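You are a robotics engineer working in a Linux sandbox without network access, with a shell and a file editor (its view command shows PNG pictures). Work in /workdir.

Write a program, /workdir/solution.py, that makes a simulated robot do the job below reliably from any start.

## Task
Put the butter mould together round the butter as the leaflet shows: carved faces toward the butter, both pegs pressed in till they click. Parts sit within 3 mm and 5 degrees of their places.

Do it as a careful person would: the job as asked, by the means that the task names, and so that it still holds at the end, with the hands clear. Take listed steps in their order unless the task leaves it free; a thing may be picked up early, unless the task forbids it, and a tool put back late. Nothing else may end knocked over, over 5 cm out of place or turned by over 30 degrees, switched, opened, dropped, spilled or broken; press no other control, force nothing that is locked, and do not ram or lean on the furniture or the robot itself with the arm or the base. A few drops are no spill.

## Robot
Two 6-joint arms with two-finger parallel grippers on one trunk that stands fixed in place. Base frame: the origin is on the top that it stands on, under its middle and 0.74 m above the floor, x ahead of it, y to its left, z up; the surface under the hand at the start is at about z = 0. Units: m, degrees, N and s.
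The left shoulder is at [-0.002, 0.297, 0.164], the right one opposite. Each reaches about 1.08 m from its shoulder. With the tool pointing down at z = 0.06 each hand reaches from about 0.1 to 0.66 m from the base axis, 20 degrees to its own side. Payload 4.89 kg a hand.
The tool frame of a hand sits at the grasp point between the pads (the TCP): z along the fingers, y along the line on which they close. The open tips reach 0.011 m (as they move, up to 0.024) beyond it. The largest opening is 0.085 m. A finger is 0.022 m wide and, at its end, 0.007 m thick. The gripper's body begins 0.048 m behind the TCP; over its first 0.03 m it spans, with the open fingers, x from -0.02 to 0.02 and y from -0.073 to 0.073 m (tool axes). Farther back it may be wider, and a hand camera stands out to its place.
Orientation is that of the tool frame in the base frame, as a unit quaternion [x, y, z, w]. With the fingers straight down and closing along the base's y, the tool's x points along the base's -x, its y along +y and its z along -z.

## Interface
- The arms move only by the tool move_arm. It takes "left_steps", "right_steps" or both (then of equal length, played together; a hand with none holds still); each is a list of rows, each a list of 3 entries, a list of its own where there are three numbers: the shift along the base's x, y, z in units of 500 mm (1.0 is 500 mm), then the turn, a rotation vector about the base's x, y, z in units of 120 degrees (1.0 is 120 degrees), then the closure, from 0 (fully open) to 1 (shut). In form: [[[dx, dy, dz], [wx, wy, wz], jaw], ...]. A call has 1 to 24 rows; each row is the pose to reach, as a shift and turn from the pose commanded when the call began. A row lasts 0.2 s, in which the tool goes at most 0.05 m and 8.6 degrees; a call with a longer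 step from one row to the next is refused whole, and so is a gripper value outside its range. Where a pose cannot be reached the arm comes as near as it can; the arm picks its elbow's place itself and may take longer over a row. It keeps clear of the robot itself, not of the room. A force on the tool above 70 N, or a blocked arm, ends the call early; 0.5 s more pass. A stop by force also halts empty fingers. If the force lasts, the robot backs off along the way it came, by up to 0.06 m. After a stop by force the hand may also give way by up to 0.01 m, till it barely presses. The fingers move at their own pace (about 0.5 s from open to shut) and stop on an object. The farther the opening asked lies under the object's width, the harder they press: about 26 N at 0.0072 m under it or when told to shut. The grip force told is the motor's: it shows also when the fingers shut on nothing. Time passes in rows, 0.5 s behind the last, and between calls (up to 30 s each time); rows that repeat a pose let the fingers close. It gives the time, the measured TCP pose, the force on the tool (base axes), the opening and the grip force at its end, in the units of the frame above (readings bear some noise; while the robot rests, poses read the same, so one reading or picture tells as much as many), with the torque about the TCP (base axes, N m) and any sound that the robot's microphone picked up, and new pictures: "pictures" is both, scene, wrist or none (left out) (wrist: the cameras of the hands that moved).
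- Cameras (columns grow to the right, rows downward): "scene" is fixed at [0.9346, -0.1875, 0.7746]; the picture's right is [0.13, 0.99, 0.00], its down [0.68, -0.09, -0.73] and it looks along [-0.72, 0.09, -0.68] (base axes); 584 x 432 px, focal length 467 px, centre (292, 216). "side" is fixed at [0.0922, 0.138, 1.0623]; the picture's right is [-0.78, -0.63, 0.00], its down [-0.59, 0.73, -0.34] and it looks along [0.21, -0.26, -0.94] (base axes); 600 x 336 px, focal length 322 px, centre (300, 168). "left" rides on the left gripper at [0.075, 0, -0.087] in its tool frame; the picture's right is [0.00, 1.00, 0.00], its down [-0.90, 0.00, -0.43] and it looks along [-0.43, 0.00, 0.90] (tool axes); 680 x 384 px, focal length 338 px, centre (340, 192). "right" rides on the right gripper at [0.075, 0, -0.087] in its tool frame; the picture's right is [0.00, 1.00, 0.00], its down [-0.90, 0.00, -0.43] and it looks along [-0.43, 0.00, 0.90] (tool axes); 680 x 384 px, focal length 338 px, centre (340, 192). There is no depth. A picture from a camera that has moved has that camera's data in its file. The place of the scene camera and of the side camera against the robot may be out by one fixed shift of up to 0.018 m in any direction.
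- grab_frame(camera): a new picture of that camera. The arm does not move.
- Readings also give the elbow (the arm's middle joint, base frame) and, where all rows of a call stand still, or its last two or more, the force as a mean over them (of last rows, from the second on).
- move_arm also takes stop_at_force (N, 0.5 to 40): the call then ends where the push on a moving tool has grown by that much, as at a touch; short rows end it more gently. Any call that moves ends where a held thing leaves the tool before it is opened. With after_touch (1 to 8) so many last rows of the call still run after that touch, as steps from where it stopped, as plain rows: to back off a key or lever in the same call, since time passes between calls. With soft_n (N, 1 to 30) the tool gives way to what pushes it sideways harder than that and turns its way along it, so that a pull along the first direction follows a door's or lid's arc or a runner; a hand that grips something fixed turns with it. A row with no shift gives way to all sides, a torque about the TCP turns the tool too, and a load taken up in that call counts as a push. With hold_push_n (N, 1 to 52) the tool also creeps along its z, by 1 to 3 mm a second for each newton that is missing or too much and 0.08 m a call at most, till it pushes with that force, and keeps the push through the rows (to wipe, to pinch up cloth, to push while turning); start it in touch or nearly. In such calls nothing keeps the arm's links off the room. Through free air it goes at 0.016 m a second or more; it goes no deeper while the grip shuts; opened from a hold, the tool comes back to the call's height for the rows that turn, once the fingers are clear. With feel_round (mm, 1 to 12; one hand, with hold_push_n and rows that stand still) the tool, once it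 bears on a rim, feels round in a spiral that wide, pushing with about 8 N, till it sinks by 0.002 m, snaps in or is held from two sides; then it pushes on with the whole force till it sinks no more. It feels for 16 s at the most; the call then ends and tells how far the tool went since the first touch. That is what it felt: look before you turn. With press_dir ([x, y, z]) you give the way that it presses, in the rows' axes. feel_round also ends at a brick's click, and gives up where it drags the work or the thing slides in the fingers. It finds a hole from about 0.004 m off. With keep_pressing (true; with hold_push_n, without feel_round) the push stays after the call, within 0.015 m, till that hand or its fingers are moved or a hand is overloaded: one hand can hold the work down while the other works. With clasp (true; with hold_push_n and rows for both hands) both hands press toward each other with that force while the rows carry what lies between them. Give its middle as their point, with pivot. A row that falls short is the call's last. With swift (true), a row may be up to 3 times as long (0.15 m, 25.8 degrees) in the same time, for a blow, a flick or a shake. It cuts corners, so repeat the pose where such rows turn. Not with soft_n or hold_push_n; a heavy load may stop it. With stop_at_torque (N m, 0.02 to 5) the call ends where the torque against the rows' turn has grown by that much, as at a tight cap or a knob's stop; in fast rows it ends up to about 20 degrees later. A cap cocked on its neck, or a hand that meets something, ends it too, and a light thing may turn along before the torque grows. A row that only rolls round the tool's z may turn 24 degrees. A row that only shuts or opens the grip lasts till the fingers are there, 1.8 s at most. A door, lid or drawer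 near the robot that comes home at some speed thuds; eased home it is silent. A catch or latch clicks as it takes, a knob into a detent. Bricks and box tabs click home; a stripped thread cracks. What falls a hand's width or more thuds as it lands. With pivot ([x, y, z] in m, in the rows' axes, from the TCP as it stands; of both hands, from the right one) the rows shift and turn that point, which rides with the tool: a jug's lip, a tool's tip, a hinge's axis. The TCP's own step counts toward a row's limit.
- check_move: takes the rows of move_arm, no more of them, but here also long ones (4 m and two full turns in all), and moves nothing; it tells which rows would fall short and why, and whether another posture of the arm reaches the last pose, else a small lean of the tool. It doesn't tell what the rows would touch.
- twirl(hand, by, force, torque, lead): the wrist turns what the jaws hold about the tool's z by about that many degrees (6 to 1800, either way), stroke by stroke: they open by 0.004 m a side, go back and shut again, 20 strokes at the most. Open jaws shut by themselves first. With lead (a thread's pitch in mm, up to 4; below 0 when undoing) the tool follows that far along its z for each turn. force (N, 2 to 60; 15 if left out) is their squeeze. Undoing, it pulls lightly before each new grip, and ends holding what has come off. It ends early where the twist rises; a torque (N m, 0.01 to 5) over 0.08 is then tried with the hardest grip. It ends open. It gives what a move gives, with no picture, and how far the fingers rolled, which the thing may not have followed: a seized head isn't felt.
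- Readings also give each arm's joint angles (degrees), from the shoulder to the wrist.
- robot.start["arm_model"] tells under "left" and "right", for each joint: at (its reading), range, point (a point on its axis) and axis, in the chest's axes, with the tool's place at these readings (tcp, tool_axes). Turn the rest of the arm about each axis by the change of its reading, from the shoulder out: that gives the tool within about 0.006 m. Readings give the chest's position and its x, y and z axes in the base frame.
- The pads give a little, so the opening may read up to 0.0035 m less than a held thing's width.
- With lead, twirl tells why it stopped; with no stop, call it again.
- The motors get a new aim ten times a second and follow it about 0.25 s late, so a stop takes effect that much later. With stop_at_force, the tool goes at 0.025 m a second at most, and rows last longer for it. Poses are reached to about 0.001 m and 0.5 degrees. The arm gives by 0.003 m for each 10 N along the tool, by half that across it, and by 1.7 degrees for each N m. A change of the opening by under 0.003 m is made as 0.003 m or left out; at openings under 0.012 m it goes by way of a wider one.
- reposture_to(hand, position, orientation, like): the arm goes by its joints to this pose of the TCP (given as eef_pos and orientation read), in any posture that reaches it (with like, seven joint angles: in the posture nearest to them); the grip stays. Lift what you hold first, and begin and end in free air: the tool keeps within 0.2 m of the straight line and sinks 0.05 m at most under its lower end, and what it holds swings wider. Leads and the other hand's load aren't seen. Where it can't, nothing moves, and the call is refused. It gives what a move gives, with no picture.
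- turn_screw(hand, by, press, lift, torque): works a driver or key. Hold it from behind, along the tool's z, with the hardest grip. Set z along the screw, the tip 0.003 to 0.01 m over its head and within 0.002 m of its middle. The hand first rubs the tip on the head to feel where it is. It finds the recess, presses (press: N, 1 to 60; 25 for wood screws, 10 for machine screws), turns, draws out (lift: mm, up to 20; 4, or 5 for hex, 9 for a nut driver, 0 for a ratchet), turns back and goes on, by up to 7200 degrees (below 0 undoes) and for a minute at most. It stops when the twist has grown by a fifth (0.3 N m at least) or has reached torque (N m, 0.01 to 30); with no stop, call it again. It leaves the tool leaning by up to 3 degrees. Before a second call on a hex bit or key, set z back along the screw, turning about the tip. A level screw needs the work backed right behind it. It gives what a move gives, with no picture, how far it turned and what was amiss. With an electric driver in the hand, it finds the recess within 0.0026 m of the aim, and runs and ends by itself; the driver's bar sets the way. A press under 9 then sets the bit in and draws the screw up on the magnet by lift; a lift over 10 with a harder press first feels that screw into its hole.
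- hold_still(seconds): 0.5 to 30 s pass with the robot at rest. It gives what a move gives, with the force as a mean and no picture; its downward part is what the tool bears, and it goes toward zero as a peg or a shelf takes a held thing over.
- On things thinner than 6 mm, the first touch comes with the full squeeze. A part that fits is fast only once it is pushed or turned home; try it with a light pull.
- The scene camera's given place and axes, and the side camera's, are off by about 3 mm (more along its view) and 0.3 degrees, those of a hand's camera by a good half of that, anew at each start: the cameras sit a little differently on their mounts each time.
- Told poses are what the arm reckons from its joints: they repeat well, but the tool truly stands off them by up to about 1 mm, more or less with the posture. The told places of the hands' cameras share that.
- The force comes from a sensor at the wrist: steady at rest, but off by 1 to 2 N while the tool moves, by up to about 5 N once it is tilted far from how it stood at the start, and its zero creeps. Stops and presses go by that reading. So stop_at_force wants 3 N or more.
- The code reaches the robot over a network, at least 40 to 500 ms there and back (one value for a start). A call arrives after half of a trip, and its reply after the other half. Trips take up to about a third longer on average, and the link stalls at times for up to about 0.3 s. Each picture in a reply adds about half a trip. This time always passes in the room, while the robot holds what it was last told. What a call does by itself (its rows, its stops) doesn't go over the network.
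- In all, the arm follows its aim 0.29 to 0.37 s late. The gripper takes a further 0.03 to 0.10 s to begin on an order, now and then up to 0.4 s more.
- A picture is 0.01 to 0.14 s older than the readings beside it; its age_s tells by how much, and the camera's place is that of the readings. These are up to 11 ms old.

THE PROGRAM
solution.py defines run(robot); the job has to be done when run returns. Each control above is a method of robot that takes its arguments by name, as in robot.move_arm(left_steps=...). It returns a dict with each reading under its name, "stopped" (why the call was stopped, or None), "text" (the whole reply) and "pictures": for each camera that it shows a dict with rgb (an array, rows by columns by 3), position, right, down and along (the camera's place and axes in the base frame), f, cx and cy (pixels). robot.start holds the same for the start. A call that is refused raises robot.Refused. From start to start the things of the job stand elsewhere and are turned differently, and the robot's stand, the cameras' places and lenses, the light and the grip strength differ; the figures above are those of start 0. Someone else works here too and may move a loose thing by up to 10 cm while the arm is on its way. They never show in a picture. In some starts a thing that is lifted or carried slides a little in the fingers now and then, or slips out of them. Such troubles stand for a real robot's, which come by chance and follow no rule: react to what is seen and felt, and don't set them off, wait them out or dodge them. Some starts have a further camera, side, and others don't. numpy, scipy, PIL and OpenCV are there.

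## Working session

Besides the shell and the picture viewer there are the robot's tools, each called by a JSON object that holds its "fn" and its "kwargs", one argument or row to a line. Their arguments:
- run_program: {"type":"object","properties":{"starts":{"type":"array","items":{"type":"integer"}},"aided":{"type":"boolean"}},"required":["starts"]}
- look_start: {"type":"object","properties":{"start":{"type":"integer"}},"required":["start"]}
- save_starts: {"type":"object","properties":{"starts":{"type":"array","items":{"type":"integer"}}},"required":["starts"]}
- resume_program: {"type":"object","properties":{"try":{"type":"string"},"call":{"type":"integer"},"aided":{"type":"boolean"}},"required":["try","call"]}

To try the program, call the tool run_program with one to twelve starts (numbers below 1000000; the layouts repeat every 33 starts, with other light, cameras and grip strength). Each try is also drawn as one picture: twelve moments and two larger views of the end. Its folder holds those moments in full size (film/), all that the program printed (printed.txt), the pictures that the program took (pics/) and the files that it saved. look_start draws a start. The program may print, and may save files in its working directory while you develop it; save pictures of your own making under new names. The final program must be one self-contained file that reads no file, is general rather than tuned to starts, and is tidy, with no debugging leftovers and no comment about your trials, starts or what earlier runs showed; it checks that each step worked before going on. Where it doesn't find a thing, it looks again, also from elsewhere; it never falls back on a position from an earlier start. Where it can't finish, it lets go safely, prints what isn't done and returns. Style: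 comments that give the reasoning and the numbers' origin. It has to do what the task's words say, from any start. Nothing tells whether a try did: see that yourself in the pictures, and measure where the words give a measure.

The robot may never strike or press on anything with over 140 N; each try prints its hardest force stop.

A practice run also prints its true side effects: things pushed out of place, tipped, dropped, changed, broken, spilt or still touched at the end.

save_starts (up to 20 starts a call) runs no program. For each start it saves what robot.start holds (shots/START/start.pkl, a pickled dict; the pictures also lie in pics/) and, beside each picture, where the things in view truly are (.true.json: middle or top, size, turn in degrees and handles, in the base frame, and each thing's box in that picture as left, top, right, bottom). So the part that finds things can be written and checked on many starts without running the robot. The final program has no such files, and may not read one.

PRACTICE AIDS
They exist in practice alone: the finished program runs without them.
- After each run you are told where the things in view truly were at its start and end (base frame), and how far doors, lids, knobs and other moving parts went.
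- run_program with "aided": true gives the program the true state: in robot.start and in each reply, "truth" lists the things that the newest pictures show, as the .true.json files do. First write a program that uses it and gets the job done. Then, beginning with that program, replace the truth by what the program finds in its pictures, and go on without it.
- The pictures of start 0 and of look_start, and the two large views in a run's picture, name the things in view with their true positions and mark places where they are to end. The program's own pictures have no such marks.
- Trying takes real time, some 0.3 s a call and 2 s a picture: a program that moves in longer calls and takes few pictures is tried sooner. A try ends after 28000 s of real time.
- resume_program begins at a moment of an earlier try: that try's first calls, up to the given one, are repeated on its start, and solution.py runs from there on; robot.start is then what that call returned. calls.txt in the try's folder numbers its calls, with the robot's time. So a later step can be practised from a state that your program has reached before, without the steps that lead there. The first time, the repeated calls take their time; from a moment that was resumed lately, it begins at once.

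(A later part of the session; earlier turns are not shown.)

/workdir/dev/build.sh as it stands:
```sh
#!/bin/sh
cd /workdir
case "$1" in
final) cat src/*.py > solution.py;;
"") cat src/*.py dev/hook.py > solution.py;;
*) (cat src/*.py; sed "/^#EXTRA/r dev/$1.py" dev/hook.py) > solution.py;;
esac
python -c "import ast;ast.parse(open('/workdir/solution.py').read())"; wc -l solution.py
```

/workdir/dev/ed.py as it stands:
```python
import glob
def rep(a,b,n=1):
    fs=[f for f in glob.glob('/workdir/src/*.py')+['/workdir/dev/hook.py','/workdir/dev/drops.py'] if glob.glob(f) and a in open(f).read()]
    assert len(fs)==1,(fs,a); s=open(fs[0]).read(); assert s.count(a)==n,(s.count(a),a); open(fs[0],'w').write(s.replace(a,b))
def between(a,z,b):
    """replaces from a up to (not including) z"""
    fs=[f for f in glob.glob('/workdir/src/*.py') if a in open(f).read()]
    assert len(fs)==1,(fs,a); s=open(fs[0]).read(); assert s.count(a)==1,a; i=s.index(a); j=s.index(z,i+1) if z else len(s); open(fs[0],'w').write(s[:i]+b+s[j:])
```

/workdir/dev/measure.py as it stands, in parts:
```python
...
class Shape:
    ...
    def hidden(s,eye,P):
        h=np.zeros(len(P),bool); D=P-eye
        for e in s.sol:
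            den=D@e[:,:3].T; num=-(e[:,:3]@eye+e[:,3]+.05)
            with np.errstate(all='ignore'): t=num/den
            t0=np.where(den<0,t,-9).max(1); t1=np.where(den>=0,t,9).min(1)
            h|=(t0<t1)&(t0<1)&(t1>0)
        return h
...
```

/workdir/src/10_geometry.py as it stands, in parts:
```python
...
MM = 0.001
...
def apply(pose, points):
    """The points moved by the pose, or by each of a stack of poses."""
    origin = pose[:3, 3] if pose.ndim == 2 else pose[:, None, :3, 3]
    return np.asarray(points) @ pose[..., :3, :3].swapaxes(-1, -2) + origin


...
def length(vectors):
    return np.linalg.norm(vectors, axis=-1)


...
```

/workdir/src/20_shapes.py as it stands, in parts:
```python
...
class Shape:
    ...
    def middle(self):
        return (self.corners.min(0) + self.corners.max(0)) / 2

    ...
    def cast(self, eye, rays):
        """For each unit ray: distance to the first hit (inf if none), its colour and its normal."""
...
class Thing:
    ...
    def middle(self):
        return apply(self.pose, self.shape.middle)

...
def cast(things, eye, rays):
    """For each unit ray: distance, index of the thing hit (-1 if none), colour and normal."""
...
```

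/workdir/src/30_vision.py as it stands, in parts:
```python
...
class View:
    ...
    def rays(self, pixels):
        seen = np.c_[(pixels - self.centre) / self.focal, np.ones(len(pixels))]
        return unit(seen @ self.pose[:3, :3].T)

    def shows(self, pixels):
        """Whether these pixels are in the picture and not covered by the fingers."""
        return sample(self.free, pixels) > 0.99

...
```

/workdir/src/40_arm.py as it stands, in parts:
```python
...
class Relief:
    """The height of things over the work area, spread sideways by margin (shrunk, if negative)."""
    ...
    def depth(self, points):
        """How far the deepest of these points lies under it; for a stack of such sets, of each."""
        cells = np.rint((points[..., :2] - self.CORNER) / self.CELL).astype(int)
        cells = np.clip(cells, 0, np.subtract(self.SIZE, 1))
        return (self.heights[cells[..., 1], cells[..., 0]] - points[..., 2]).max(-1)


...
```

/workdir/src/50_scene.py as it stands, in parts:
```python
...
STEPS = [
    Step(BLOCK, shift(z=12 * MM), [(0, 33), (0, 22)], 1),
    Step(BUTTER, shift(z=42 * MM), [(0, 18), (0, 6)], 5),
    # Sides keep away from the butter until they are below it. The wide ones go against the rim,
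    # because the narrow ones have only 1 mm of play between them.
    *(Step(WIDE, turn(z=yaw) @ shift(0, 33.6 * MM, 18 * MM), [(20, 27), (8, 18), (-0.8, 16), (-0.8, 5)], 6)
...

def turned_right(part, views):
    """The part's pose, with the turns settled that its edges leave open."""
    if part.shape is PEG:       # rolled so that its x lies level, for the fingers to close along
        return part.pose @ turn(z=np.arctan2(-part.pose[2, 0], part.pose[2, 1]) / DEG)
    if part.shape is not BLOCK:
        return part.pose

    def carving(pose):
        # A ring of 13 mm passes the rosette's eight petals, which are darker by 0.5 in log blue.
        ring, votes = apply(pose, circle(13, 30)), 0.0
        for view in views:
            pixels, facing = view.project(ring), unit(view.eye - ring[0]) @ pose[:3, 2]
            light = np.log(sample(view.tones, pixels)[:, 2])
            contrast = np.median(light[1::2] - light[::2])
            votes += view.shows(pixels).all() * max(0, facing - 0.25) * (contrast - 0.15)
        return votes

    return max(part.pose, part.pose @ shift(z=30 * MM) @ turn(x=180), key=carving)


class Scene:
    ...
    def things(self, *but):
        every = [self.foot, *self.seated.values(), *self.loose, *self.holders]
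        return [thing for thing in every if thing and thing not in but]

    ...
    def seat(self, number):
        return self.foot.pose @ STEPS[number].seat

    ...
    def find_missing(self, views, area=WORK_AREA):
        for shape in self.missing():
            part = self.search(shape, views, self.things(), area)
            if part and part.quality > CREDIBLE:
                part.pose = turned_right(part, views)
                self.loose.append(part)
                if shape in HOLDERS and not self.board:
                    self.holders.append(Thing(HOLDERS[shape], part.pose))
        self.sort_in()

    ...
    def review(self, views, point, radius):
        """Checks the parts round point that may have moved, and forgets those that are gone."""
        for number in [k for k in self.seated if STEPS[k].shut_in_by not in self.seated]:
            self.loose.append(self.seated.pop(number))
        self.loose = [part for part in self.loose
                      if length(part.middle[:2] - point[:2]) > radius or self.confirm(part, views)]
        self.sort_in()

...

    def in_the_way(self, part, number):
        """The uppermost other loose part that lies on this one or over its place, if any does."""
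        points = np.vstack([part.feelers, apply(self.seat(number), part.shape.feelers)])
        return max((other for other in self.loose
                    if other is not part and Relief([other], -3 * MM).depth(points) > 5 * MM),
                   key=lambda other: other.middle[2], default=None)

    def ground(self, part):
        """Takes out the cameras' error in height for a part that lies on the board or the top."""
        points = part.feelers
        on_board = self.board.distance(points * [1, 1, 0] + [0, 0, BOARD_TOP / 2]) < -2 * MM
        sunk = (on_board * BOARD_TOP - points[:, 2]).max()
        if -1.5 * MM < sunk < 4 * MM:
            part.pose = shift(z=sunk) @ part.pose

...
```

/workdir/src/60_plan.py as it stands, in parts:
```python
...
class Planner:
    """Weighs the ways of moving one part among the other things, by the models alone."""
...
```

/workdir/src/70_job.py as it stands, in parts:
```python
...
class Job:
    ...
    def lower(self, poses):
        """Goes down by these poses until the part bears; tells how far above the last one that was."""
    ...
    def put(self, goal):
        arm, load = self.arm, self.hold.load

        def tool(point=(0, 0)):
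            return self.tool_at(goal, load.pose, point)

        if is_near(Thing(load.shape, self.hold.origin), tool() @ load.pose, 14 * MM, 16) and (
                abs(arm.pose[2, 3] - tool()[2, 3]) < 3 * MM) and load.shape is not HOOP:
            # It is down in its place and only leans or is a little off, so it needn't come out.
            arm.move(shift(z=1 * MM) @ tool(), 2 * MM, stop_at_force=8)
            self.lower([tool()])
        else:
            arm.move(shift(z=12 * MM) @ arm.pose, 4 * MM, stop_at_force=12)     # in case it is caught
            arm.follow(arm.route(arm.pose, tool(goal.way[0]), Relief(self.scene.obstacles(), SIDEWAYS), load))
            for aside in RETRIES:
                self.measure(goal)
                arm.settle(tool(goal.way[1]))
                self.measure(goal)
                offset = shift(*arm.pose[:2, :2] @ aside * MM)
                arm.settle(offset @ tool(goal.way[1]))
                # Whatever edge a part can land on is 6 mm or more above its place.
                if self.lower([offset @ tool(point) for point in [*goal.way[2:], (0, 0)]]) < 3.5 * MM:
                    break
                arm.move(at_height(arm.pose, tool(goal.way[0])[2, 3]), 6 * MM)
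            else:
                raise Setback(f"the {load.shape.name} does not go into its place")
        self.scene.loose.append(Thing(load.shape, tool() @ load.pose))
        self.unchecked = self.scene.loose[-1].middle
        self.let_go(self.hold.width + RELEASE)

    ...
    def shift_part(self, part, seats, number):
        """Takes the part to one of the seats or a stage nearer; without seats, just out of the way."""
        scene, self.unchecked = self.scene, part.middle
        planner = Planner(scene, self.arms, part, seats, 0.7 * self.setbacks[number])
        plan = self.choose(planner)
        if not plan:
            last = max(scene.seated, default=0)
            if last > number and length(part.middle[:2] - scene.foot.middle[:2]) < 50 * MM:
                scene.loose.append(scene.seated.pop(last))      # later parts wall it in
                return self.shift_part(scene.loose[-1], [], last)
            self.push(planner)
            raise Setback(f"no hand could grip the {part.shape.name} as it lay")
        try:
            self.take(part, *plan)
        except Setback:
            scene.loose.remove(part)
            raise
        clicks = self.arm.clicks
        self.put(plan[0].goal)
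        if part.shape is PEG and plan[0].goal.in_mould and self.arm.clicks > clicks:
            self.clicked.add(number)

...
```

{"fn": "run_program", "kwargs": {
  "starts": [1,2,3,5],
  "aided": true
}}

```text
start 1: the program ran to its end; ended at 904 s after 430 calls; force stops 0; side effects: none; picture: runs/020_start1/film.png
truly, at the start (base frame, m): carved rosette block middle [0.208, -0.266, 0.027], turned 149.0 degrees; cold butter pat middle [0.271, -0.375, 0.035], turned -35.0 degrees; wide mould side middle [0.448, 0.065, 0.057], turned -90.0 degrees; wide mould side middle [0.363, 0.125, 0.057], turned -90.0 degrees; narrow mould side middle [0.448, -0.315, 0.057], turned -90.0 degrees; narrow mould side middle [0.448, -0.415, 0.057], turned -90.0 degrees; mould hoop middle [0.181, 0.136, 0.02], turned 175.0 degrees; butter plunger middle [0.216, -0.019, 0.044], turned -72.0 degrees; locking peg middle [0.34, -0.315, 0.064], turned -90.0 degrees; locking peg middle [0.34, -0.415, 0.064], turned -90.0 degrees; butter mould leaflet middle [0.611, 0.032, 0.133], turned -93.0 degrees; butter mould foot middle [0.35, -0.135, 0.027], turned -90.0 degrees; blue dairy board middle [0.32, -0.135, 0.018], turned -90.0 degrees; yellow t-shirt middle [0.608, -0.295, 0.032], its own corners (two of the hem, then the upper outer ends) [[0.547, -0.298, 0.002], [0.601, -0.292, 0.001], [0.642, -0.396, 0.001], [0.558, -0.217, 0.001]], the middle of its top edge [0.691, -0.304, 0.003], 19% lying open; folded green t-shirt middle [0.595, -0.62, 0.031], turned 91.0 degrees; folded blue t-shirt middle [0.585, -0.624, 0.01], turned 89.0 degrees
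truly, at the end (base frame, m): carved rosette block middle [0.231, -0.136, 0.027], turned 0.0 degrees; cold butter pat middle [0.301, 0.036, 0.035], turned 45.0 degrees; wide mould side middle [0.448, 0.065, 0.057], turned -90.0 degrees; wide mould side middle [0.363, 0.125, 0.057], turned -90.0 degrees; narrow mould side middle [0.448, -0.315, 0.057], turned -90.0 degrees; narrow mould side middle [0.448, -0.415, 0.057], turned -90.0 degrees; mould hoop middle [0.181, 0.136, 0.02], turned 175.0 degrees; butter plunger middle [0.216, -0.019, 0.044], turned -72.0 degrees; locking peg middle [0.34, -0.315, 0.064], turned -90.0 degrees; locking peg middle [0.34, -0.415, 0.064], turned -90.0 degrees
GIVE UP 0
Not done: rosette block, butter, wide side, wide side, narrow side, narrow side, hoop, peg

start 2: the program ran to its end; ended at 987 s after 519 calls; force stops 0; side effects: bm butter broken; picture: runs/020_start2/film.png
truly, at the start (base frame, m): carved rosette block middle [0.19, -0.256, 0.027], turned -153.0 degrees; cold butter pat middle [0.22, -0.36, 0.035], turned -90.0 degrees; wide mould side middle [0.448, 0.065, 0.057], turned -90.0 degrees; wide mould side middle [0.363, 0.125, 0.057], turned -90.0 degrees; narrow mould side middle [0.448, -0.315, 0.057], turned -90.0 degrees; narrow mould side middle [0.448, -0.415, 0.057], turned -90.0 degrees; mould hoop middle [0.199, 0.123, 0.02], turned 149.0 degrees; butter plunger middle [0.148, -0.09, 0.041], turned 6.0 degrees; locking peg middle [0.34, -0.315, 0.064], turned -90.0 degrees; locking peg middle [0.34, -0.415, 0.064], turned -90.0 degrees; butter mould leaflet middle [0.619, 0.057, 0.133], turned -97.0 degrees; folded green t-shirt middle [0.595, -0.62, 0.031], turned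 91.0 degrees; butter mould foot middle [0.35, -0.135, 0.027], turned -90.0 degrees; folded blue t-shirt middle [0.585, -0.624, 0.01], turned 89.0 degrees; yellow t-shirt middle [0.608, -0.295, 0.032], its own corners (two of the hem, then the upper outer ends) [[0.547, -0.298, 0.002], [0.601, -0.292, 0.001], [0.642, -0.396, 0.001], [0.558, -0.217, 0.001]], the middle of its top edge [0.691, -0.304, 0.003], 19% lying open; blue dairy board middle [0.32, -0.135, 0.018], turned -90.0 degrees
truly, at the end (base frame, m): carved rosette block middle [0.228, -0.014, 0.049], turned -61.0 degrees; cold butter pat middle [0.227, -0.12, 0.035], turned 90.0 degrees; wide mould side middle [0.448, 0.065, 0.057], turned -90.0 degrees; wide mould side middle [0.363, 0.125, 0.057], turned -90.0 degrees; narrow mould side middle [0.448, -0.315, 0.057], turned -90.0 degrees; narrow mould side middle [0.448, -0.415, 0.057], turned -90.0 degrees; mould hoop middle [0.199, 0.123, 0.02], turned 149.0 degrees; butter plunger middle [0.147, -0.091, 0.041], turned 6.0 degrees; locking peg middle [0.34, -0.315, 0.064], turned -90.0 degrees; locking peg middle [0.34, -0.415, 0.064], turned -90.0 degrees
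GIVE UP 0
Not done: rosette block, wide side, wide side, narrow side, narrow side, hoop, peg, peg, p

start 3: the program ran to its end; ended at 788 s after 382 calls; force stops 0; side effects: none; picture: runs/020_start3/film.png
truly, at the start (base frame, m): carved rosette block middle [0.227, -0.187, 0.027], turned -164.0 degrees; cold butter pat middle [0.262, -0.348, 0.035], turned -34.0 degrees; wide mould side middle [0.448, 0.065, 0.057], turned -90.0 degrees; wide mould side middle [0.363, 0.125, 0.057], turned -90.0 degrees; narrow mould side middle [0.448, -0.315, 0.057], turned -90.0 degrees; narrow mould side middle [0.448, -0.415, 0.057], turned -90.0 degrees; mould hoop middle [0.18, 0.129, 0.02], turned 106.0 degrees; butter plunger middle [0.236, -0.042, 0.044], turned -105.0 degrees; locking peg middle [0.34, -0.315, 0.064], turned -90.0 degrees; locking peg middle [0.34, -0.415, 0.064], turned -90.0 degrees; butter mould leaflet middle [0.612, 0.039, 0.133], turned -93.0 degrees; folded green t-shirt middle [0.595, -0.62, 0.031], turned 91.0 degrees; folded blue t-shirt middle [0.585, -0.624, 0.01], turned 89.0 degrees; yellow t-shirt middle [0.608, -0.295, 0.032], its own corners (two of the hem, then the upper outer ends) [[0.547, -0.298, 0.002], [0.601, -0.293, 0.001], [0.642, -0.396, 0.001], [0.558, -0.217, 0.001]], the middle of its top edge [0.691, -0.304, 0.003], 19% lying open; butter mould foot middle [0.35, -0.135, 0.027], turned -90.0 degrees
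truly, at the end (base frame, m): carved rosette block middle [0.349, -0.135, 0.039], turned -90.0 degrees; cold butter pat middle [0.351, -0.136, 0.077], turned 91.0 degrees; wide mould side middle [0.448, 0.065, 0.057], turned -90.0 degrees; wide mould side middle [0.363, 0.125, 0.057], turned -90.0 degrees; narrow mould side middle [0.448, -0.315, 0.057], turned -90.0 degrees; narrow mould side middle [0.448, -0.415, 0.057], turned -90.0 degrees; mould hoop middle [0.18, 0.129, 0.02], turned 106.0 degrees; butter plunger middle [0.236, -0.042, 0.044], turned -105.0 degrees; locking peg middle [0.34, -0.315, 0.064], turned -90.0 degrees; locking peg middle [0.34, -0.415, 0.064], turned -90.0 degrees; folded green t-shirt middle [0.595, -0.62, 0.031], turned 91.0 degrees; folded blue t-shirt middle [0.585, -0.624, 0.01], turned 89.0 degrees
GIVE UP 0
Not done: rosette block, wide side, wide side, narrow side, narrow side, hoop, peg, peg, p

start 5: the program ran to its end; ended at 799 s after 416 calls; force stops 0; side effects: none; picture: runs/020_start5/film.png
truly, at the start (base frame, m): carved rosette block middle [0.169, -0.234, 0.027], turned 70.0 degrees; cold butter pat middle [0.279, -0.311, 0.035], turned 94.0 degrees; wide mould side middle [0.448, 0.065, 0.057], turned -90.0 degrees; wide mould side middle [0.363, 0.125, 0.057], turned -90.0 degrees; narrow mould side middle [0.448, -0.315, 0.057], turned -90.0 degrees; narrow mould side middle [0.448, -0.415, 0.057], turned -90.0 degrees; mould hoop middle [0.235, 0.095, 0.02], turned -90.0 degrees; butter plunger middle [0.21, -0.085, 0.044], turned -90.0 degrees; locking peg middle [0.34, -0.315, 0.064], turned -90.0 degrees; locking peg middle [0.34, -0.415, 0.064], turned -90.0 degrees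; folded green t-shirt middle [0.595, -0.62, 0.031], turned 91.0 degrees; folded blue t-shirt middle [0.585, -0.624, 0.01], turned 89.0 degrees; butter mould foot middle [0.35, -0.135, 0.027], turned -90.0 degrees; yellow t-shirt middle [0.608, -0.295, 0.032], its own corners (two of the hem, then the upper outer ends) [[0.547, -0.298, 0.002], [0.601, -0.293, 0.001], [0.642, -0.396, 0.001], [0.558, -0.217, 0.001]], the middle of its top edge [0.691, -0.304, 0.003], 19% lying open; blue dairy board middle [0.32, -0.135, 0.018], turned -90.0 degrees; butter mould leaflet middle [0.61, 0.141, 0.133], turned -89.0 degrees
truly, at the end (base frame, m): carved rosette block middle [0.23, -0.364, 0.049], turned -161.0 degrees; cold butter pat middle [0.342, 0.023, 0.035], turned -91.0 degrees; wide mould side middle [0.448, 0.065, 0.057], turned -90.0 degrees; wide mould side middle [0.363, 0.125, 0.057], turned -90.0 degrees; narrow mould side middle [0.448, -0.315, 0.057], turned -90.0 degrees; narrow mould side middle [0.448, -0.415, 0.057], turned -90.0 degrees; mould hoop middle [0.235, 0.095, 0.02], turned -90.0 degrees; butter plunger middle [0.21, -0.085, 0.044], turned -90.0 degrees; locking peg middle [0.34, -0.315, 0.064], turned -90.0 degrees; locking peg middle [0.34, -0.415, 0.064], turned -90.0 degrees; folded green t-shirt middle [0.595, -0.62, 0.031], turned 91.0 degrees; folded blue t-shirt middle [0.585, -0.624, 0.01], turned 89.0 degrees
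GIVE UP 0
Not done: rosette block, butter, wide side, wide side, narrow side, narrow side, hoop, peg
```

```bash
cd /workdir; grep -v "state\|grip\|take\|measure\|align\|check" runs/020_start3/log.txt | cut -c1-150 | sed -n 3,16p; echo; grep -v "state\|take\|measure\|align\|check\|confirm\|search" runs/020_start2/log.txt | cut -c1-130 | awk '/PLAN.*butter/{p=1} /PLAN.*block/{p=0} p' | head -60
```

```text
  PLAN s0 rosette block left cost 4.0 w55/73 tip [ 0.  0. 17.] lean 0>0  seat cpu2 t 76.8
  Setback with the rosette block: the rosette block is not where it was seen
       confirm plunger v12-15 e0.89 c0.99 n300 moved [-0.1  0.  -1. ] [ 0.1 -0.2 -0.2]
       search rosette block v12-15 e0.91 c0.98 n296 moved [-0. -0. -0.] [0. 0. 0.]
   found rosette block [ 238.7 -268.3   27.7] up [ -0.   0. -10.] yaw 13 q0.91 cpu3
  PLAN s2 rosette block left cost 5.6 w75/85 tip [ 0.  0. 17.] lean 0>0  seat cpu5 t 135.5
  DROP rosette block 11 18 [ 294.4 -202.    89.3]
  Setback with the rosette block: DROP
       confirm peg v19-22 e0.90 c0.95 n133 moved [ 0.2 -0.4  0.3] [0.  0.4 0. ]
       search rosette block v19-22 e0.89 c0.97 n310 moved [-0. -0.  0.] [0. 0. 0.]
   found rosette block [ 286.7 -223.7   45.3] up [ 5.6 -0.1  8.3] yaw 37 q0.89 cpu3
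  PLAN s4 rosette block left cost 6.1 w55/73 tip [-2.1  0.  17.3] lean 19>15  seat cpu2 t 197.8
     lowered 0.7 [0.4 0.4 0.2] 
       confirm plunger v28-29 e0.91 c0.98 n144 moved [0.3 0.2 0.6] [ 0.   0.  -0.1]

  PLAN s2 butter left cost 4.9 w52/70 tip [ 1.3  0.  21.2] lean 14>15  seat cpu2 t 148.0
       grip 54.5 -> 54.8 F0.0 [ 0.8  1.  -0.6]
       grip 51.2 -> 52.0 F0.1 [ 1.   0.8 -0.4]
       grip 54.3 -> 54.8 F0.0 [ 0.9  0.9 -0.6]
       grip 51.0 -> 51.2 F0.8 [ 1.1  1.  -0.5]
       grip 54.0 -> 54.4 F0.0 [ 0.9  0.8 -0.7]
       grip 50.8 -> 51.6 F0.8 [ 0.9  1.  -0.3]
       grip 53.8 -> 54.4 F0.0 [ 0.8  0.8 -0.4]
       grip 50.5 -> 51.2 F1.9 [ 1.1  1.  -0.2]
       grip 53.5 -> 54.0 F0.1 [ 1.2  0.9 -0.7]
       grip 50.2 -> 50.8 F1.5 [ 0.9  1.  -0.1]
       grip 53.3 -> 53.6 F0.1 [ 1.1  0.7 -0.2]
       grip 50.0 -> 50.4 F2.0 [ 1.2  1.3 -0.1]
  DROP butter 13 16 [ 331.8 -162.2  109.1]
  Setback with the butter: DROP
       grip 58.0 -> 58.4 F0.1 [ 0.6 -0.3 -0.5]
   found butter [ 333.6 -186.3   73. ] up [2.4 0.4 9.7] yaw 82 q0.94 cpu3
  PLAN s4 butter left cost 3.4 w52/70 tip [ 0.  0. 18.] lean 14>0  seat cpu1 t 214.6
       grip 54.5 -> 54.4 F0.0 [-0.6 -1.3  0.2]
       grip 51.2 -> 51.6 F0.6 [-0.5 -1.4  0.2]
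       grip 54.3 -> 54.4 F0.1 [-0.6 -1.3  0.1]
       grip 51.0 -> 51.6 F0.5 [-0.6 -1.3  0.3]
       grip 54.0 -> 54.8 F0.1 [-0.5 -1.4  0.1]
       grip 50.8 -> 51.2 F1.0 [-0.7 -1.4  0.2]
       grip 53.8 -> 54.0 F0.0 [-0.5 -1.2  0.2]
       grip 50.5 -> 50.8 F2.0 [-0.7 -1.6  0.4]
     lowered 0.1 [ 0.  -0.5 -0.1] 
       grip 58.0 -> 57.6 F0.1 [ 0.  -0.6  0.2]
  PLAN s11 butter left cost 6.5 w72/85 tip [-0. -0. 27.] lean 12>0  seat cpu3 t 417.6
       grip 74.5 -> 75.2 F0.1 [-0.2 -0.7 -0.2]
       grip 71.2 -> 71.6 F0.4 [-0.3 -0.8  0.1]
       grip 74.3 -> 74.4 F0.0 [-0.3 -0.5 -0.3]
       grip 71.0 -> 71.6 F0.4 [ 0.  -0.8 -0.1]
       grip 74.0 -> 74.8 F0.1 [ 0.  -0.8 -0.1]
       grip 70.8 -> 71.2 F1.0 [-0.2 -0.7 -0.1]
       grip 73.8 -> 74.0 F0.1 [-0.3 -0.7 -0.3]
       grip 70.5 -> 69.6 F2.5 [-0.3 -0.4  0.4]
     lowered -0.0 [ 0.  -0.5 -1.5] 
       grip 78.0 -> 78.8 F0.1 [-0.4 -1.1  0. ]
  PLAN s15 butter right cost 2.9 w52/70 tip [ 0.  0. 18.] lean 0>0  rest [229.1 -14.3] up [0. 0. 1.] cpu1 t 576.5
       grip 54.5 -> 55.2 F0.2 [ 0.2 -0.8  1. ]
       grip 51.2 -> 51.6 F0.7 [ 0.1 -0.6  1.1]
       grip 54.3 -> 54.4 F0.1 [-0.2 -0.9  0.8]
       grip 51.0 -> 51.6 F0.6 [ 0.1 -0.4  0.9]
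       grip 54.0 -> 54.8 F0.0 [ 0.  -0.6  0.7]
       grip 50.8 -> 51.2 F1.3 [ 0.  -0.6  1. ]
       grip 53.8 -> 54.0 F0.0 [ 0.  -0.9  0.8]
       grip 50.5 -> 50.0 F3.3 [ 0.  -0.6  1.1]
     lowered -0.0 [-0.2 -0.6 -0.9] 
       grip 58.0 -> 58.0 F0.1 [-0.3 -0.6  0.4]
  PLAN s19 butter right cost 2.8 w52/70 tip [ 0.  0. 18.] lean 0>0  seat cpu1 t 685.7
       grip 54.5 -> 54.8 F0.1 [-0.1 -0.2  0.5]
       grip 51.2 -> 51.6 F1.0 [ 0.5 -0.7  1. ]
       grip 54.3 -> 54.4 F0.0 [-0.4  0.   0.7]
       grip 51.0 -> 51.6 F0.3 [ 0.1 -0.4  0.8]
       grip 54.0 -> 54.4 F0.2 [-0.1 -0.3  0.5]
       grip 50.8 -> 51.2 F1.2 [-0.2 -0.4  0.8]
       grip 53.8 -> 54.0 F0.0 [-0.3 -0.1  0.4]
       grip 50.5 -> 50.0 F3.8 [-0.4 -0.1  1.3]
     lowered 0.8 [-0.2 -0.1 -1.2] 
```

```bash
cd /workdir; grep -v "^       \|state" runs/020_start2/log.txt | cut -c1-170 | tail -n +8; cat runs/020_start2/printed.txt | tail -n 5; for s in 1 5; do grep -E "PLAN|PUSH|Setb" runs/020_start$s/log.txt | cut -c1-150 | head -9; done
```

```text
  PLAN s4 butter left cost 3.4 w52/70 tip [ 0.  0. 18.] lean 14>0  seat cpu1 t 214.6
     lowered 0.1 [ 0.  -0.5 -0.1] 
  PLAN s6 rosette block left cost 15.6 w55/62 tip [4.9 0.  7.9] lean 45>45  rest [229.1 -35.4] up [-1.  0.  0.] cpu27 t 270.8
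     lowered -0.5 [-0.8 -2.2  1.4] 
  PLAN s8 rosette block left cost 12.9 w55/62 tip [ 9.2  0.  22.9] lean 45>45  seat cpu4 t 344.1
     lowered 2.6 [ 2.4  1.8 -2.6] 
  Setback with the rosette block: the butter is not where it was put
   found butter [ 288.7 -253.7   42.4] up [-1.1 -1.8  9.8] yaw -149 q0.94 cpu3
  PLAN s11 butter left cost 6.5 w72/85 tip [-0. -0. 27.] lean 12>0  seat cpu3 t 417.6
     lowered -0.0 [ 0.  -0.5 -1.5] 
  PLAN s13 rosette block left cost 16.2 w55/62 tip [-4.9  0.   7.9] lean 44>45  rest [229.1 -35.4] up [1. 0. 0.] cpu27 t 476.3
  Setback with the rosette block: the fingers met something on their way to the rosette block
   found rosette block [ 352.8 -135.1   25.2] up [0.2 5.7 8.2] yaw 90 q0.74 cpu2
  PLAN s15 butter right cost 2.9 w52/70 tip [ 0.  0. 18.] lean 0>0  rest [229.1 -14.3] up [0. 0. 1.] cpu1 t 576.5
     lowered -0.0 [-0.2 -0.6 -0.9] 
  PLAN s17 rosette block right cost 17.0 w75/85 tip [ -0.  -11.4  -2.3] lean 25>30  rest [336.4   8.4] up [ 0. -1.  0.] cpu68 t 629.5
  Setback with the rosette block: the rosette block is not where it was seen
   found rosette block [ 349.2 -134.2   37.8] up [ -0.   0. -10.] yaw -91 q0.96 cpu2
  PLAN s19 butter right cost 2.8 w52/70 tip [ 0.  0. 18.] lean 0>0  seat cpu1 t 685.7
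     lowered 0.8 [-0.2 -0.1 -1.2] 
  PLAN s21 rosette block left cost 15.9 w55/73 tip [8.5 0.  4.3] lean 44>45  rest [229.1 -39. ] up [-1.  0.  0.] cpu28 t 782.8
     lowered 5.3 [-0.4 -2.1 -1. ] BLOCKED
     lowered 6.7 [-1.  -3.8  2.8] BLOCKED
     lowered 6.6 [-0.3 -2.3  1.4] BLOCKED
     lowered 7.3 [-1.5 -2.5  0.9] BLOCKED
     lowered 7.2 [-0.3 -3.5  2. ] BLOCKED
     lowered 7.8 [-0.1 -2.8  1.1] BLOCKED
  Setback with the rosette block: the rosette block does not go into its place
     lowered 4.8 [ 2.3  1.9 -0.8] BLOCKED
  PLAN s23 rosette block left cost 15.6 w55/62 tip [4.9 0.  7.9] lean 45>45  rest [229.1 -35.4] up [-1.  0.  0.] cpu26 t 911.2
     lowered 0.1 [-1.1 -2.   2.1] 
GIVE UP 0
Not done: rosette block, wide side, wide side, narrow side, narrow side, hoop, peg, peg, plunger
cpu 258
GIVE UP 0
Not done: rosette block, wide side, wide side, narrow side, narrow side, hoop, peg, peg, p
  PLAN s0 rosette block left cost 4.1 w55/73 tip [ 0.  0. 17.] lean 0>0  seat cpu2 t 78.7
  PLAN s2 butter left cost 3.8 w52/59 tip [ 0.  0. 18.] lean 1>0  seat cpu4 t 154.2
  PLAN s4 rosette block left cost 15.6 w55/62 tip [4.9 0.  7.9] lean 45>45  rest [314.5  19.8] up [-1.  0.  0.] cpu49 t 213.6
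  PLAN s6 rosette block left cost 12.3 w55/73 tip [ 9.2  0.  22.9] lean 45>45  seat cpu8 t 293.0
  Setback with the rosette block: the butter is not where it was put
  PLAN s9 butter right cost 10.4 w72/85 tip [-0.  -2.  29.5] lean 39>30  seat cpu2 t 402.3
  Setback with the butter: the fingers met something on their way to the butter
  PLAN s11 butter right cost 10.8 w72/85 tip [-0.  -2.  29.5] lean 40>30  seat cpu2 t 447.5
  PLAN s13 butter right cost 2.5 w52/70 tip [ 0.  0. 18.] lean 1>0  rest [299.5  34.8] up [0. 0. 1.] cpu1 t 518.5
  PLAN s0 rosette block left cost 4.0 w55/73 tip [ 0.  0. 17.] lean 0>0  seat cpu2 t 74.0
  Setback with the rosette block: DROP
  PLAN s2 rosette block left cost 5.3 w55/62 tip [ 0.  0. 17.] lean 1>0  seat cpu1 t 150.8
  PLAN s4 butter left cost 6.1 w72/85 tip [-0. -0. 27.] lean 0>0  seat cpu2 t 199.9
  PLAN s6 rosette block left cost 15.9 w55/62 tip [4.9 0.  7.9] lean 45>45  rest [329.7  14.3] up [-1.  0.  0.] cpu79 t 249.4
  Setback with the rosette block: the rosette block is not where it was seen
  PLAN s8 butter right cost 2.6 w52/70 tip [ 0.  0. 18.] lean 0>0  rest [350.8  14.3] up [0. 0. 1.] cpu2 t 335.7
  PLAN s10 rosette block right cost 15.7 w55/73 tip [10.6  0.   6.5] lean 43>45  rest [ 230.  -342.8] up [-1.  0.  0.] cpu29 t 386.3
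  PLAN s12 rosette block right cost 13.4 w55/73 tip [ 9.2  0.  22.9] lean 45>45  seat cpu4 t 459.1
```

```bash
cd /workdir; cat > /tmp/e.py <<'EOF'
import sys; sys.path.insert(0,'/workdir/dev')
from ed import *
rep('def turned_right(part, views):','def turned_right(part, views, others):')
rep('''            votes += view.shows(pixels).all() * max(0, facing - 0.25) * (contrast - 0.15)
''','''            hidden = cast(others, view.eye, view.rays(pixels))[0] < length(ring - view.eye)
            if view.shows(pixels).all() and not hidden.any():
                votes += max(0, facing - 0.25) * (contrast - 0.15)
''')
rep('''                part.pose = turned_right(part, views)
''','''                part.pose = turned_right(part, views, self.things())
''')
rep('''        part.pose = turned_right(part, views)
''','''        part.pose = turned_right(part, views, others)
''')
between('    def in_the_way(self','    def ground(','''    def in_the_way(self, part, number):
        """The uppermost loose or later part that lies on this one or over its place, if any does."""
        points = np.vstack([part.feelers, apply(self.seat(number), part.shape.feelers)])
        others = self.loose + [other for later, other in self.seated.items() if later > number]
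        return max((other for other in others
                    if other is not part and Relief([other], -3 * MM).depth(points) > 5 * MM),
                   key=lambda other: other.middle[2], default=None)

    def unseat(self, part):
        self.seated = {number: other for number, other in self.seated.items() if other is not part}
        self.loose = [other for other in self.loose if other is not part] + [part]

''')
rep('''        for number in [k for k in self.seated if STEPS[k].shut_in_by not in self.seated]:
            self.loose.append(self.seated.pop(number))
''','''        for part in [part for k, part in self.seated.items() if STEPS[k].shut_in_by not in self.seated]:
            self.unseat(part)
''')
rep('''                scene.loose.append(scene.seated.pop(last))      # later parts wall it in
                return self.shift_part(scene.loose[-1], [], last)
''','''                return self.shift_part(scene.seated[last], [], last)       # later parts wall it in
''')
rep('''        planner = Planner(scene, self.arms, part, seats''','''        scene.unseat(part)
        planner = Planner(scene, self.arms, part, seats''')
rep('''                if self.lower([offset @ tool(point) for point in [*goal.way[2:], (0, 0)]]) < 3.5 * MM:
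''','''                short = self.lower([offset @ tool(point) for point in [*goal.way[2:], (0, 0)]])
                if short < 3.5 * MM or not goal.in_mould:
''')
EOF
python /tmp/e.py; awk '/PLAN s9/,/PLAN s13/' runs/020_start1/log.txt | cut -c1-150 | grep -v "confirm\|align" | head -24; grep -n "stop_at_force" runs/020_start1/calls.txt | head -2 | cut -c1-300
```

```text
  PLAN s9 butter right cost 10.4 w72/85 tip [-0.  -2.  29.5] lean 39>30  seat cpu2 t 402.3
       take butter v42-42 e0.86 c1.00 n62 moved [-0.7 -0.4 -0.9] [-0.8  0.8  0.1]
       take butter v42-43 e0.88 c1.00 n124 moved [ 0.  -0.1  0.3] [-0.9 -0.3  0. ]
       grip 85.0 -> 85.1 F0.1 [0.6 0.3 0.9]
  Setback with the butter: the fingers met something on their way to the butter
   state 10 t 426.4 shot 44
       search butter v44-47 e0.85 c0.94 n263 moved [-0.  0. -0.] [0. 0. 0.]
   found butter [ 515.9 -222.2   32.2] up [-0.1 -9.4  3.4] yaw 53 q0.85 cpu3
  PLAN s11 butter right cost 10.8 w72/85 tip [-0.  -2.  29.5] lean 40>30  seat cpu2 t 447.5
       take butter v48-48 e0.85 c1.00 n62 moved [ 0.1 -0.4 -0.8] [-0.2  0.1 -0.2]
       take butter v48-49 e0.87 c1.00 n124 moved [ 0.  -0.3  0.4] [-0.5 -0.2 -0. ]
       take butter v50-50 e0.86 c1.00 n58 moved [ 0.1 -0.1 -0. ] [ 0.2 -0.1  0.1]
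       grip 74.5 -> 74.5 F0.2 [0.6 0.9 0.2]
       grip 71.2 -> 71.4 F0.4 [1.1 1.1 0.6]
       grip 74.3 -> 74.5 F0.0 [0.5 0.9 0.4]
       grip 71.0 -> 71.4 F0.1 [0.5 0.6 0.9]
       grip 74.0 -> 74.9 F0.1 [0.6 1.1 0.4]
       grip 70.8 -> 71.1 F0.8 [0.9 1.3 0.9]
       grip 73.8 -> 74.1 F0.1 [0.6 0.8 0.4]
       grip 70.5 -> 69.5 F2.7 [0.5 1.3 1.3]
       measure butter v51-51 e0.91 c1.00 n42 moved [ 0.2 -0.8 -1.7] [-0.9 -0.3 -0. ]
       measure butter v52-52 e0.91 c1.00 n42 moved [ 0.2 -0.1  0.1] [ 0.2 -0.1  0. ]
     lowered 0.4 [-0.3  1.  -0.3] 
       grip 78.0 -> 78.3 F0.0 [-0.3  1.2  1.1]
```

```bash
cd /workdir; dev/build.sh drops; cat > dev/l.sh <<'EOF'
#!/bin/sh
# short log: l.sh RUN_startN
grep -v "^       \|state\|^survey\|: DROP\|lowered.*\] $" /workdir/runs/$1/log.txt | sed -E 's/ +/ /g; s/ side//g; s/rosette //g; s/Setback with the [a-z]+:/!!/; s/ t [0-9.]+$//; s/ cpu[0-9]$//; s/\. / /g; s/\.\]/]/g; s/\[ /[/g; s/; the commanded pose is now the measured one//' | grep -v "PLAN.*lean [0-5]>0 seat" | cut -c1-${2:-140}
EOF
chmod +x dev/l.sh
```

```text
2007 solution.py
```

{"fn": "run_program", "kwargs": {
  "starts": [1,2,3,5],
  "aided": true
}}

```text
start 1: the program ran to its end; ended at 2507 s after 1126 calls; force stops 0; side effects: none; picture: runs/021_start1/film.png
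truly, at the start (base frame, m): carved rosette block middle [0.208, -0.266, 0.027], turned 149.0 degrees; cold butter pat middle [0.271, -0.375, 0.035], turned -35.0 degrees; wide mould side middle [0.448, 0.065, 0.057], turned -90.0 degrees; wide mould side middle [0.363, 0.125, 0.057], turned -90.0 degrees; narrow mould side middle [0.448, -0.315, 0.057], turned -90.0 degrees; narrow mould side middle [0.448, -0.415, 0.057], turned -90.0 degrees; mould hoop middle [0.181, 0.136, 0.02], turned 175.0 degrees; butter plunger middle [0.216, -0.019, 0.044], turned -72.0 degrees; locking peg middle [0.34, -0.315, 0.064], turned -90.0 degrees; locking peg middle [0.34, -0.415, 0.064], turned -90.0 degrees; butter mould leaflet middle [0.611, 0.032, 0.133], turned -93.0 degrees; butter mould foot middle [0.35, -0.135, 0.027], turned -90.0 degrees; blue dairy board middle [0.32, -0.135, 0.018], turned -90.0 degrees; yellow t-shirt middle [0.608, -0.295, 0.032], its own corners (two of the hem, then the upper outer ends) [[0.547, -0.298, 0.002], [0.601, -0.292, 0.001], [0.642, -0.396, 0.001], [0.558, -0.217, 0.001]], the middle of its top edge [0.691, -0.304, 0.003], 19% lying open; folded green t-shirt middle [0.595, -0.62, 0.031], turned 91.0 degrees; folded blue t-shirt middle [0.585, -0.624, 0.01], turned 89.0 degrees
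truly, at the end (base frame, m): carved rosette block middle [0.3, -0.129, 0.039], turned 89.0 degrees; cold butter pat middle [0.3, -0.13, 0.077], turned -92.0 degrees; wide mould side middle [0.263, -0.128, 0.075], turned 89.0 degrees; wide mould side middle [0.363, 0.125, 0.057], turned -90.0 degrees; narrow mould side middle [0.301, -0.083, 0.075], turned -1.0 degrees; narrow mould side middle [0.299, -0.175, 0.075], turned 179.0 degrees; mould hoop middle [0.181, 0.136, 0.02], turned 175.0 degrees; butter plunger middle [0.3, -0.129, 0.131], turned 89.0 degrees; locking peg middle [0.34, -0.315, 0.064], turned -90.0 degrees; locking peg middle [0.34, -0.415, 0.064], turned -90.0 degrees; folded green t-shirt middle [0.595, -0.62, 0.031], turned 91.0 degrees; folded blue t-shirt middle [0.585, -0.624, 0.01], turned 89.0 degrees
GIVE UP 2
Not done: wide side, hoop, peg, peg

start 2: the program ran to its end; ended at 1672 s after 873 calls; force stops 0; side effects: none; picture: runs/021_start2/film.png
truly, at the start (base frame, m): carved rosette block middle [0.19, -0.256, 0.027], turned -153.0 degrees; cold butter pat middle [0.22, -0.36, 0.035], turned -90.0 degrees; wide mould side middle [0.448, 0.065, 0.057], turned -90.0 degrees; wide mould side middle [0.363, 0.125, 0.057], turned -90.0 degrees; narrow mould side middle [0.448, -0.315, 0.057], turned -90.0 degrees; narrow mould side middle [0.448, -0.415, 0.057], turned -90.0 degrees; mould hoop middle [0.199, 0.123, 0.02], turned 149.0 degrees; butter plunger middle [0.148, -0.09, 0.041], turned 6.0 degrees; locking peg middle [0.34, -0.315, 0.064], turned -90.0 degrees; locking peg middle [0.34, -0.415, 0.064], turned -90.0 degrees; butter mould leaflet middle [0.619, 0.057, 0.133], turned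 -97.0 degrees; folded green t-shirt middle [0.595, -0.62, 0.031], turned 91.0 degrees; butter mould foot middle [0.35, -0.135, 0.027], turned -90.0 degrees; folded blue t-shirt middle [0.585, -0.624, 0.01], turned 89.0 degrees; yellow t-shirt middle [0.608, -0.295, 0.032], its own corners (two of the hem, then the upper outer ends) [[0.547, -0.298, 0.002], [0.601, -0.292, 0.001], [0.642, -0.396, 0.001], [0.558, -0.217, 0.001]], the middle of its top edge [0.691, -0.304, 0.003], 19% lying open; blue dairy board middle [0.32, -0.135, 0.018], turned -90.0 degrees
truly, at the end (base frame, m): carved rosette block middle [0.35, -0.135, 0.039], turned -90.0 degrees; cold butter pat middle [0.351, -0.135, 0.077], turned -90.0 degrees; wide mould side middle [0.314, -0.135, 0.075], turned 90.0 degrees; wide mould side middle [0.386, -0.134, 0.075], turned -90.0 degrees; narrow mould side middle [0.35, -0.181, 0.075], turned -180.0 degrees; narrow mould side middle [0.35, -0.089, 0.075], turned 0.0 degrees; mould hoop middle [0.351, -0.134, 0.098], turned -90.0 degrees; butter plunger middle [0.35, -0.134, 0.131], turned -90.0 degrees; locking peg middle [0.35, -0.057, 0.076], turned -71.0 degrees; locking peg middle [0.35, -0.213, 0.076], turned 124.0 degrees; folded green t-shirt middle [0.595, -0.62, 0.031], turned 91.0 degrees; folded blue t-shirt middle [0.585, -0.624, 0.01], turned 89.0 degrees
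The mould is put together.

start 3: the program ran to its end; ended at 2417 s after 1346 calls; force stops 0; side effects: none; picture: runs/021_start3/film.png
truly, at the start (base frame, m): carved rosette block middle [0.227, -0.187, 0.027], turned -164.0 degrees; cold butter pat middle [0.262, -0.348, 0.035], turned -34.0 degrees; wide mould side middle [0.448, 0.065, 0.057], turned -90.0 degrees; wide mould side middle [0.363, 0.125, 0.057], turned -90.0 degrees; narrow mould side middle [0.448, -0.315, 0.057], turned -90.0 degrees; narrow mould side middle [0.448, -0.415, 0.057], turned -90.0 degrees; mould hoop middle [0.18, 0.129, 0.02], turned 106.0 degrees; butter plunger middle [0.236, -0.042, 0.044], turned -105.0 degrees; locking peg middle [0.34, -0.315, 0.064], turned -90.0 degrees; locking peg middle [0.34, -0.415, 0.064], turned -90.0 degrees; butter mould leaflet middle [0.612, 0.039, 0.133], turned -93.0 degrees; folded green t-shirt middle [0.595, -0.62, 0.031], turned 91.0 degrees; folded blue t-shirt middle [0.585, -0.624, 0.01], turned 89.0 degrees; yellow t-shirt middle [0.608, -0.295, 0.032], its own corners (two of the hem, then the upper outer ends) [[0.547, -0.298, 0.002], [0.601, -0.293, 0.001], [0.642, -0.396, 0.001], [0.558, -0.217, 0.001]], the middle of its top edge [0.691, -0.304, 0.003], 19% lying open; butter mould foot middle [0.35, -0.135, 0.027], turned -90.0 degrees
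truly, at the end (base frame, m): carved rosette block middle [0.351, -0.135, 0.039], turned -90.0 degrees; cold butter pat middle [0.351, -0.135, 0.077], turned -91.0 degrees; wide mould side middle [0.387, -0.135, 0.075], turned -90.0 degrees; wide mould side middle [0.314, -0.135, 0.075], turned 90.0 degrees; narrow mould side middle [0.351, -0.089, 0.075], turned 0.0 degrees; narrow mould side middle [0.351, -0.181, 0.075], turned -180.0 degrees; mould hoop middle [0.35, -0.135, 0.098], turned -90.0 degrees; butter plunger middle [0.35, -0.135, 0.131], turned 90.0 degrees; locking peg middle [0.364, -0.251, 0.028], turned -48.0 degrees; locking peg middle [0.232, 0.124, 0.02], turned -159.0 degrees; folded green t-shirt middle [0.595, -0.62, 0.031], turned 91.0 degrees; folded blue t-shirt middle [0.585, -0.624, 0.01], turned 89.0 degrees
GIVE UP 7
GIVE UP 8
Not done: peg, peg

start 5: the program ran to its end; ended at 1341 s after 744 calls; force stops 0; side effects: none; picture: runs/021_start5/film.png
truly, at the start (base frame, m): carved rosette block middle [0.169, -0.234, 0.027], turned 70.0 degrees; cold butter pat middle [0.279, -0.311, 0.035], turned 94.0 degrees; wide mould side middle [0.448, 0.065, 0.057], turned -90.0 degrees; wide mould side middle [0.363, 0.125, 0.057], turned -90.0 degrees; narrow mould side middle [0.448, -0.315, 0.057], turned -90.0 degrees; narrow mould side middle [0.448, -0.415, 0.057], turned -90.0 degrees; mould hoop middle [0.235, 0.095, 0.02], turned -90.0 degrees; butter plunger middle [0.21, -0.085, 0.044], turned -90.0 degrees; locking peg middle [0.34, -0.315, 0.064], turned -90.0 degrees; locking peg middle [0.34, -0.415, 0.064], turned -90.0 degrees; folded green t-shirt middle [0.595, -0.62, 0.031], turned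 91.0 degrees; folded blue t-shirt middle [0.585, -0.624, 0.01], turned 89.0 degrees; butter mould foot middle [0.35, -0.135, 0.027], turned -90.0 degrees; yellow t-shirt middle [0.608, -0.295, 0.032], its own corners (two of the hem, then the upper outer ends) [[0.547, -0.298, 0.002], [0.601, -0.293, 0.001], [0.642, -0.396, 0.001], [0.558, -0.217, 0.001]], the middle of its top edge [0.691, -0.304, 0.003], 19% lying open; blue dairy board middle [0.32, -0.135, 0.018], turned -90.0 degrees; butter mould leaflet middle [0.61, 0.141, 0.133], turned -89.0 degrees
truly, at the end (base frame, m): carved rosette block middle [0.35, -0.134, 0.039], turned -90.0 degrees; cold butter pat middle [0.35, -0.134, 0.077], turned 90.0 degrees; wide mould side middle [0.386, -0.134, 0.075], turned -90.0 degrees; wide mould side middle [0.314, -0.134, 0.075], turned 90.0 degrees; narrow mould side middle [0.35, -0.089, 0.075], turned 0.0 degrees; narrow mould side middle [0.35, -0.18, 0.075], turned -180.0 degrees; mould hoop middle [0.35, -0.134, 0.098], turned 90.0 degrees; butter plunger middle [0.352, -0.135, 0.131], turned -90.0 degrees; locking peg middle [0.35, -0.213, 0.076], turned 140.0 degrees; locking peg middle [0.35, -0.057, 0.076], turned -34.0 degrees
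The mould is put together.
```

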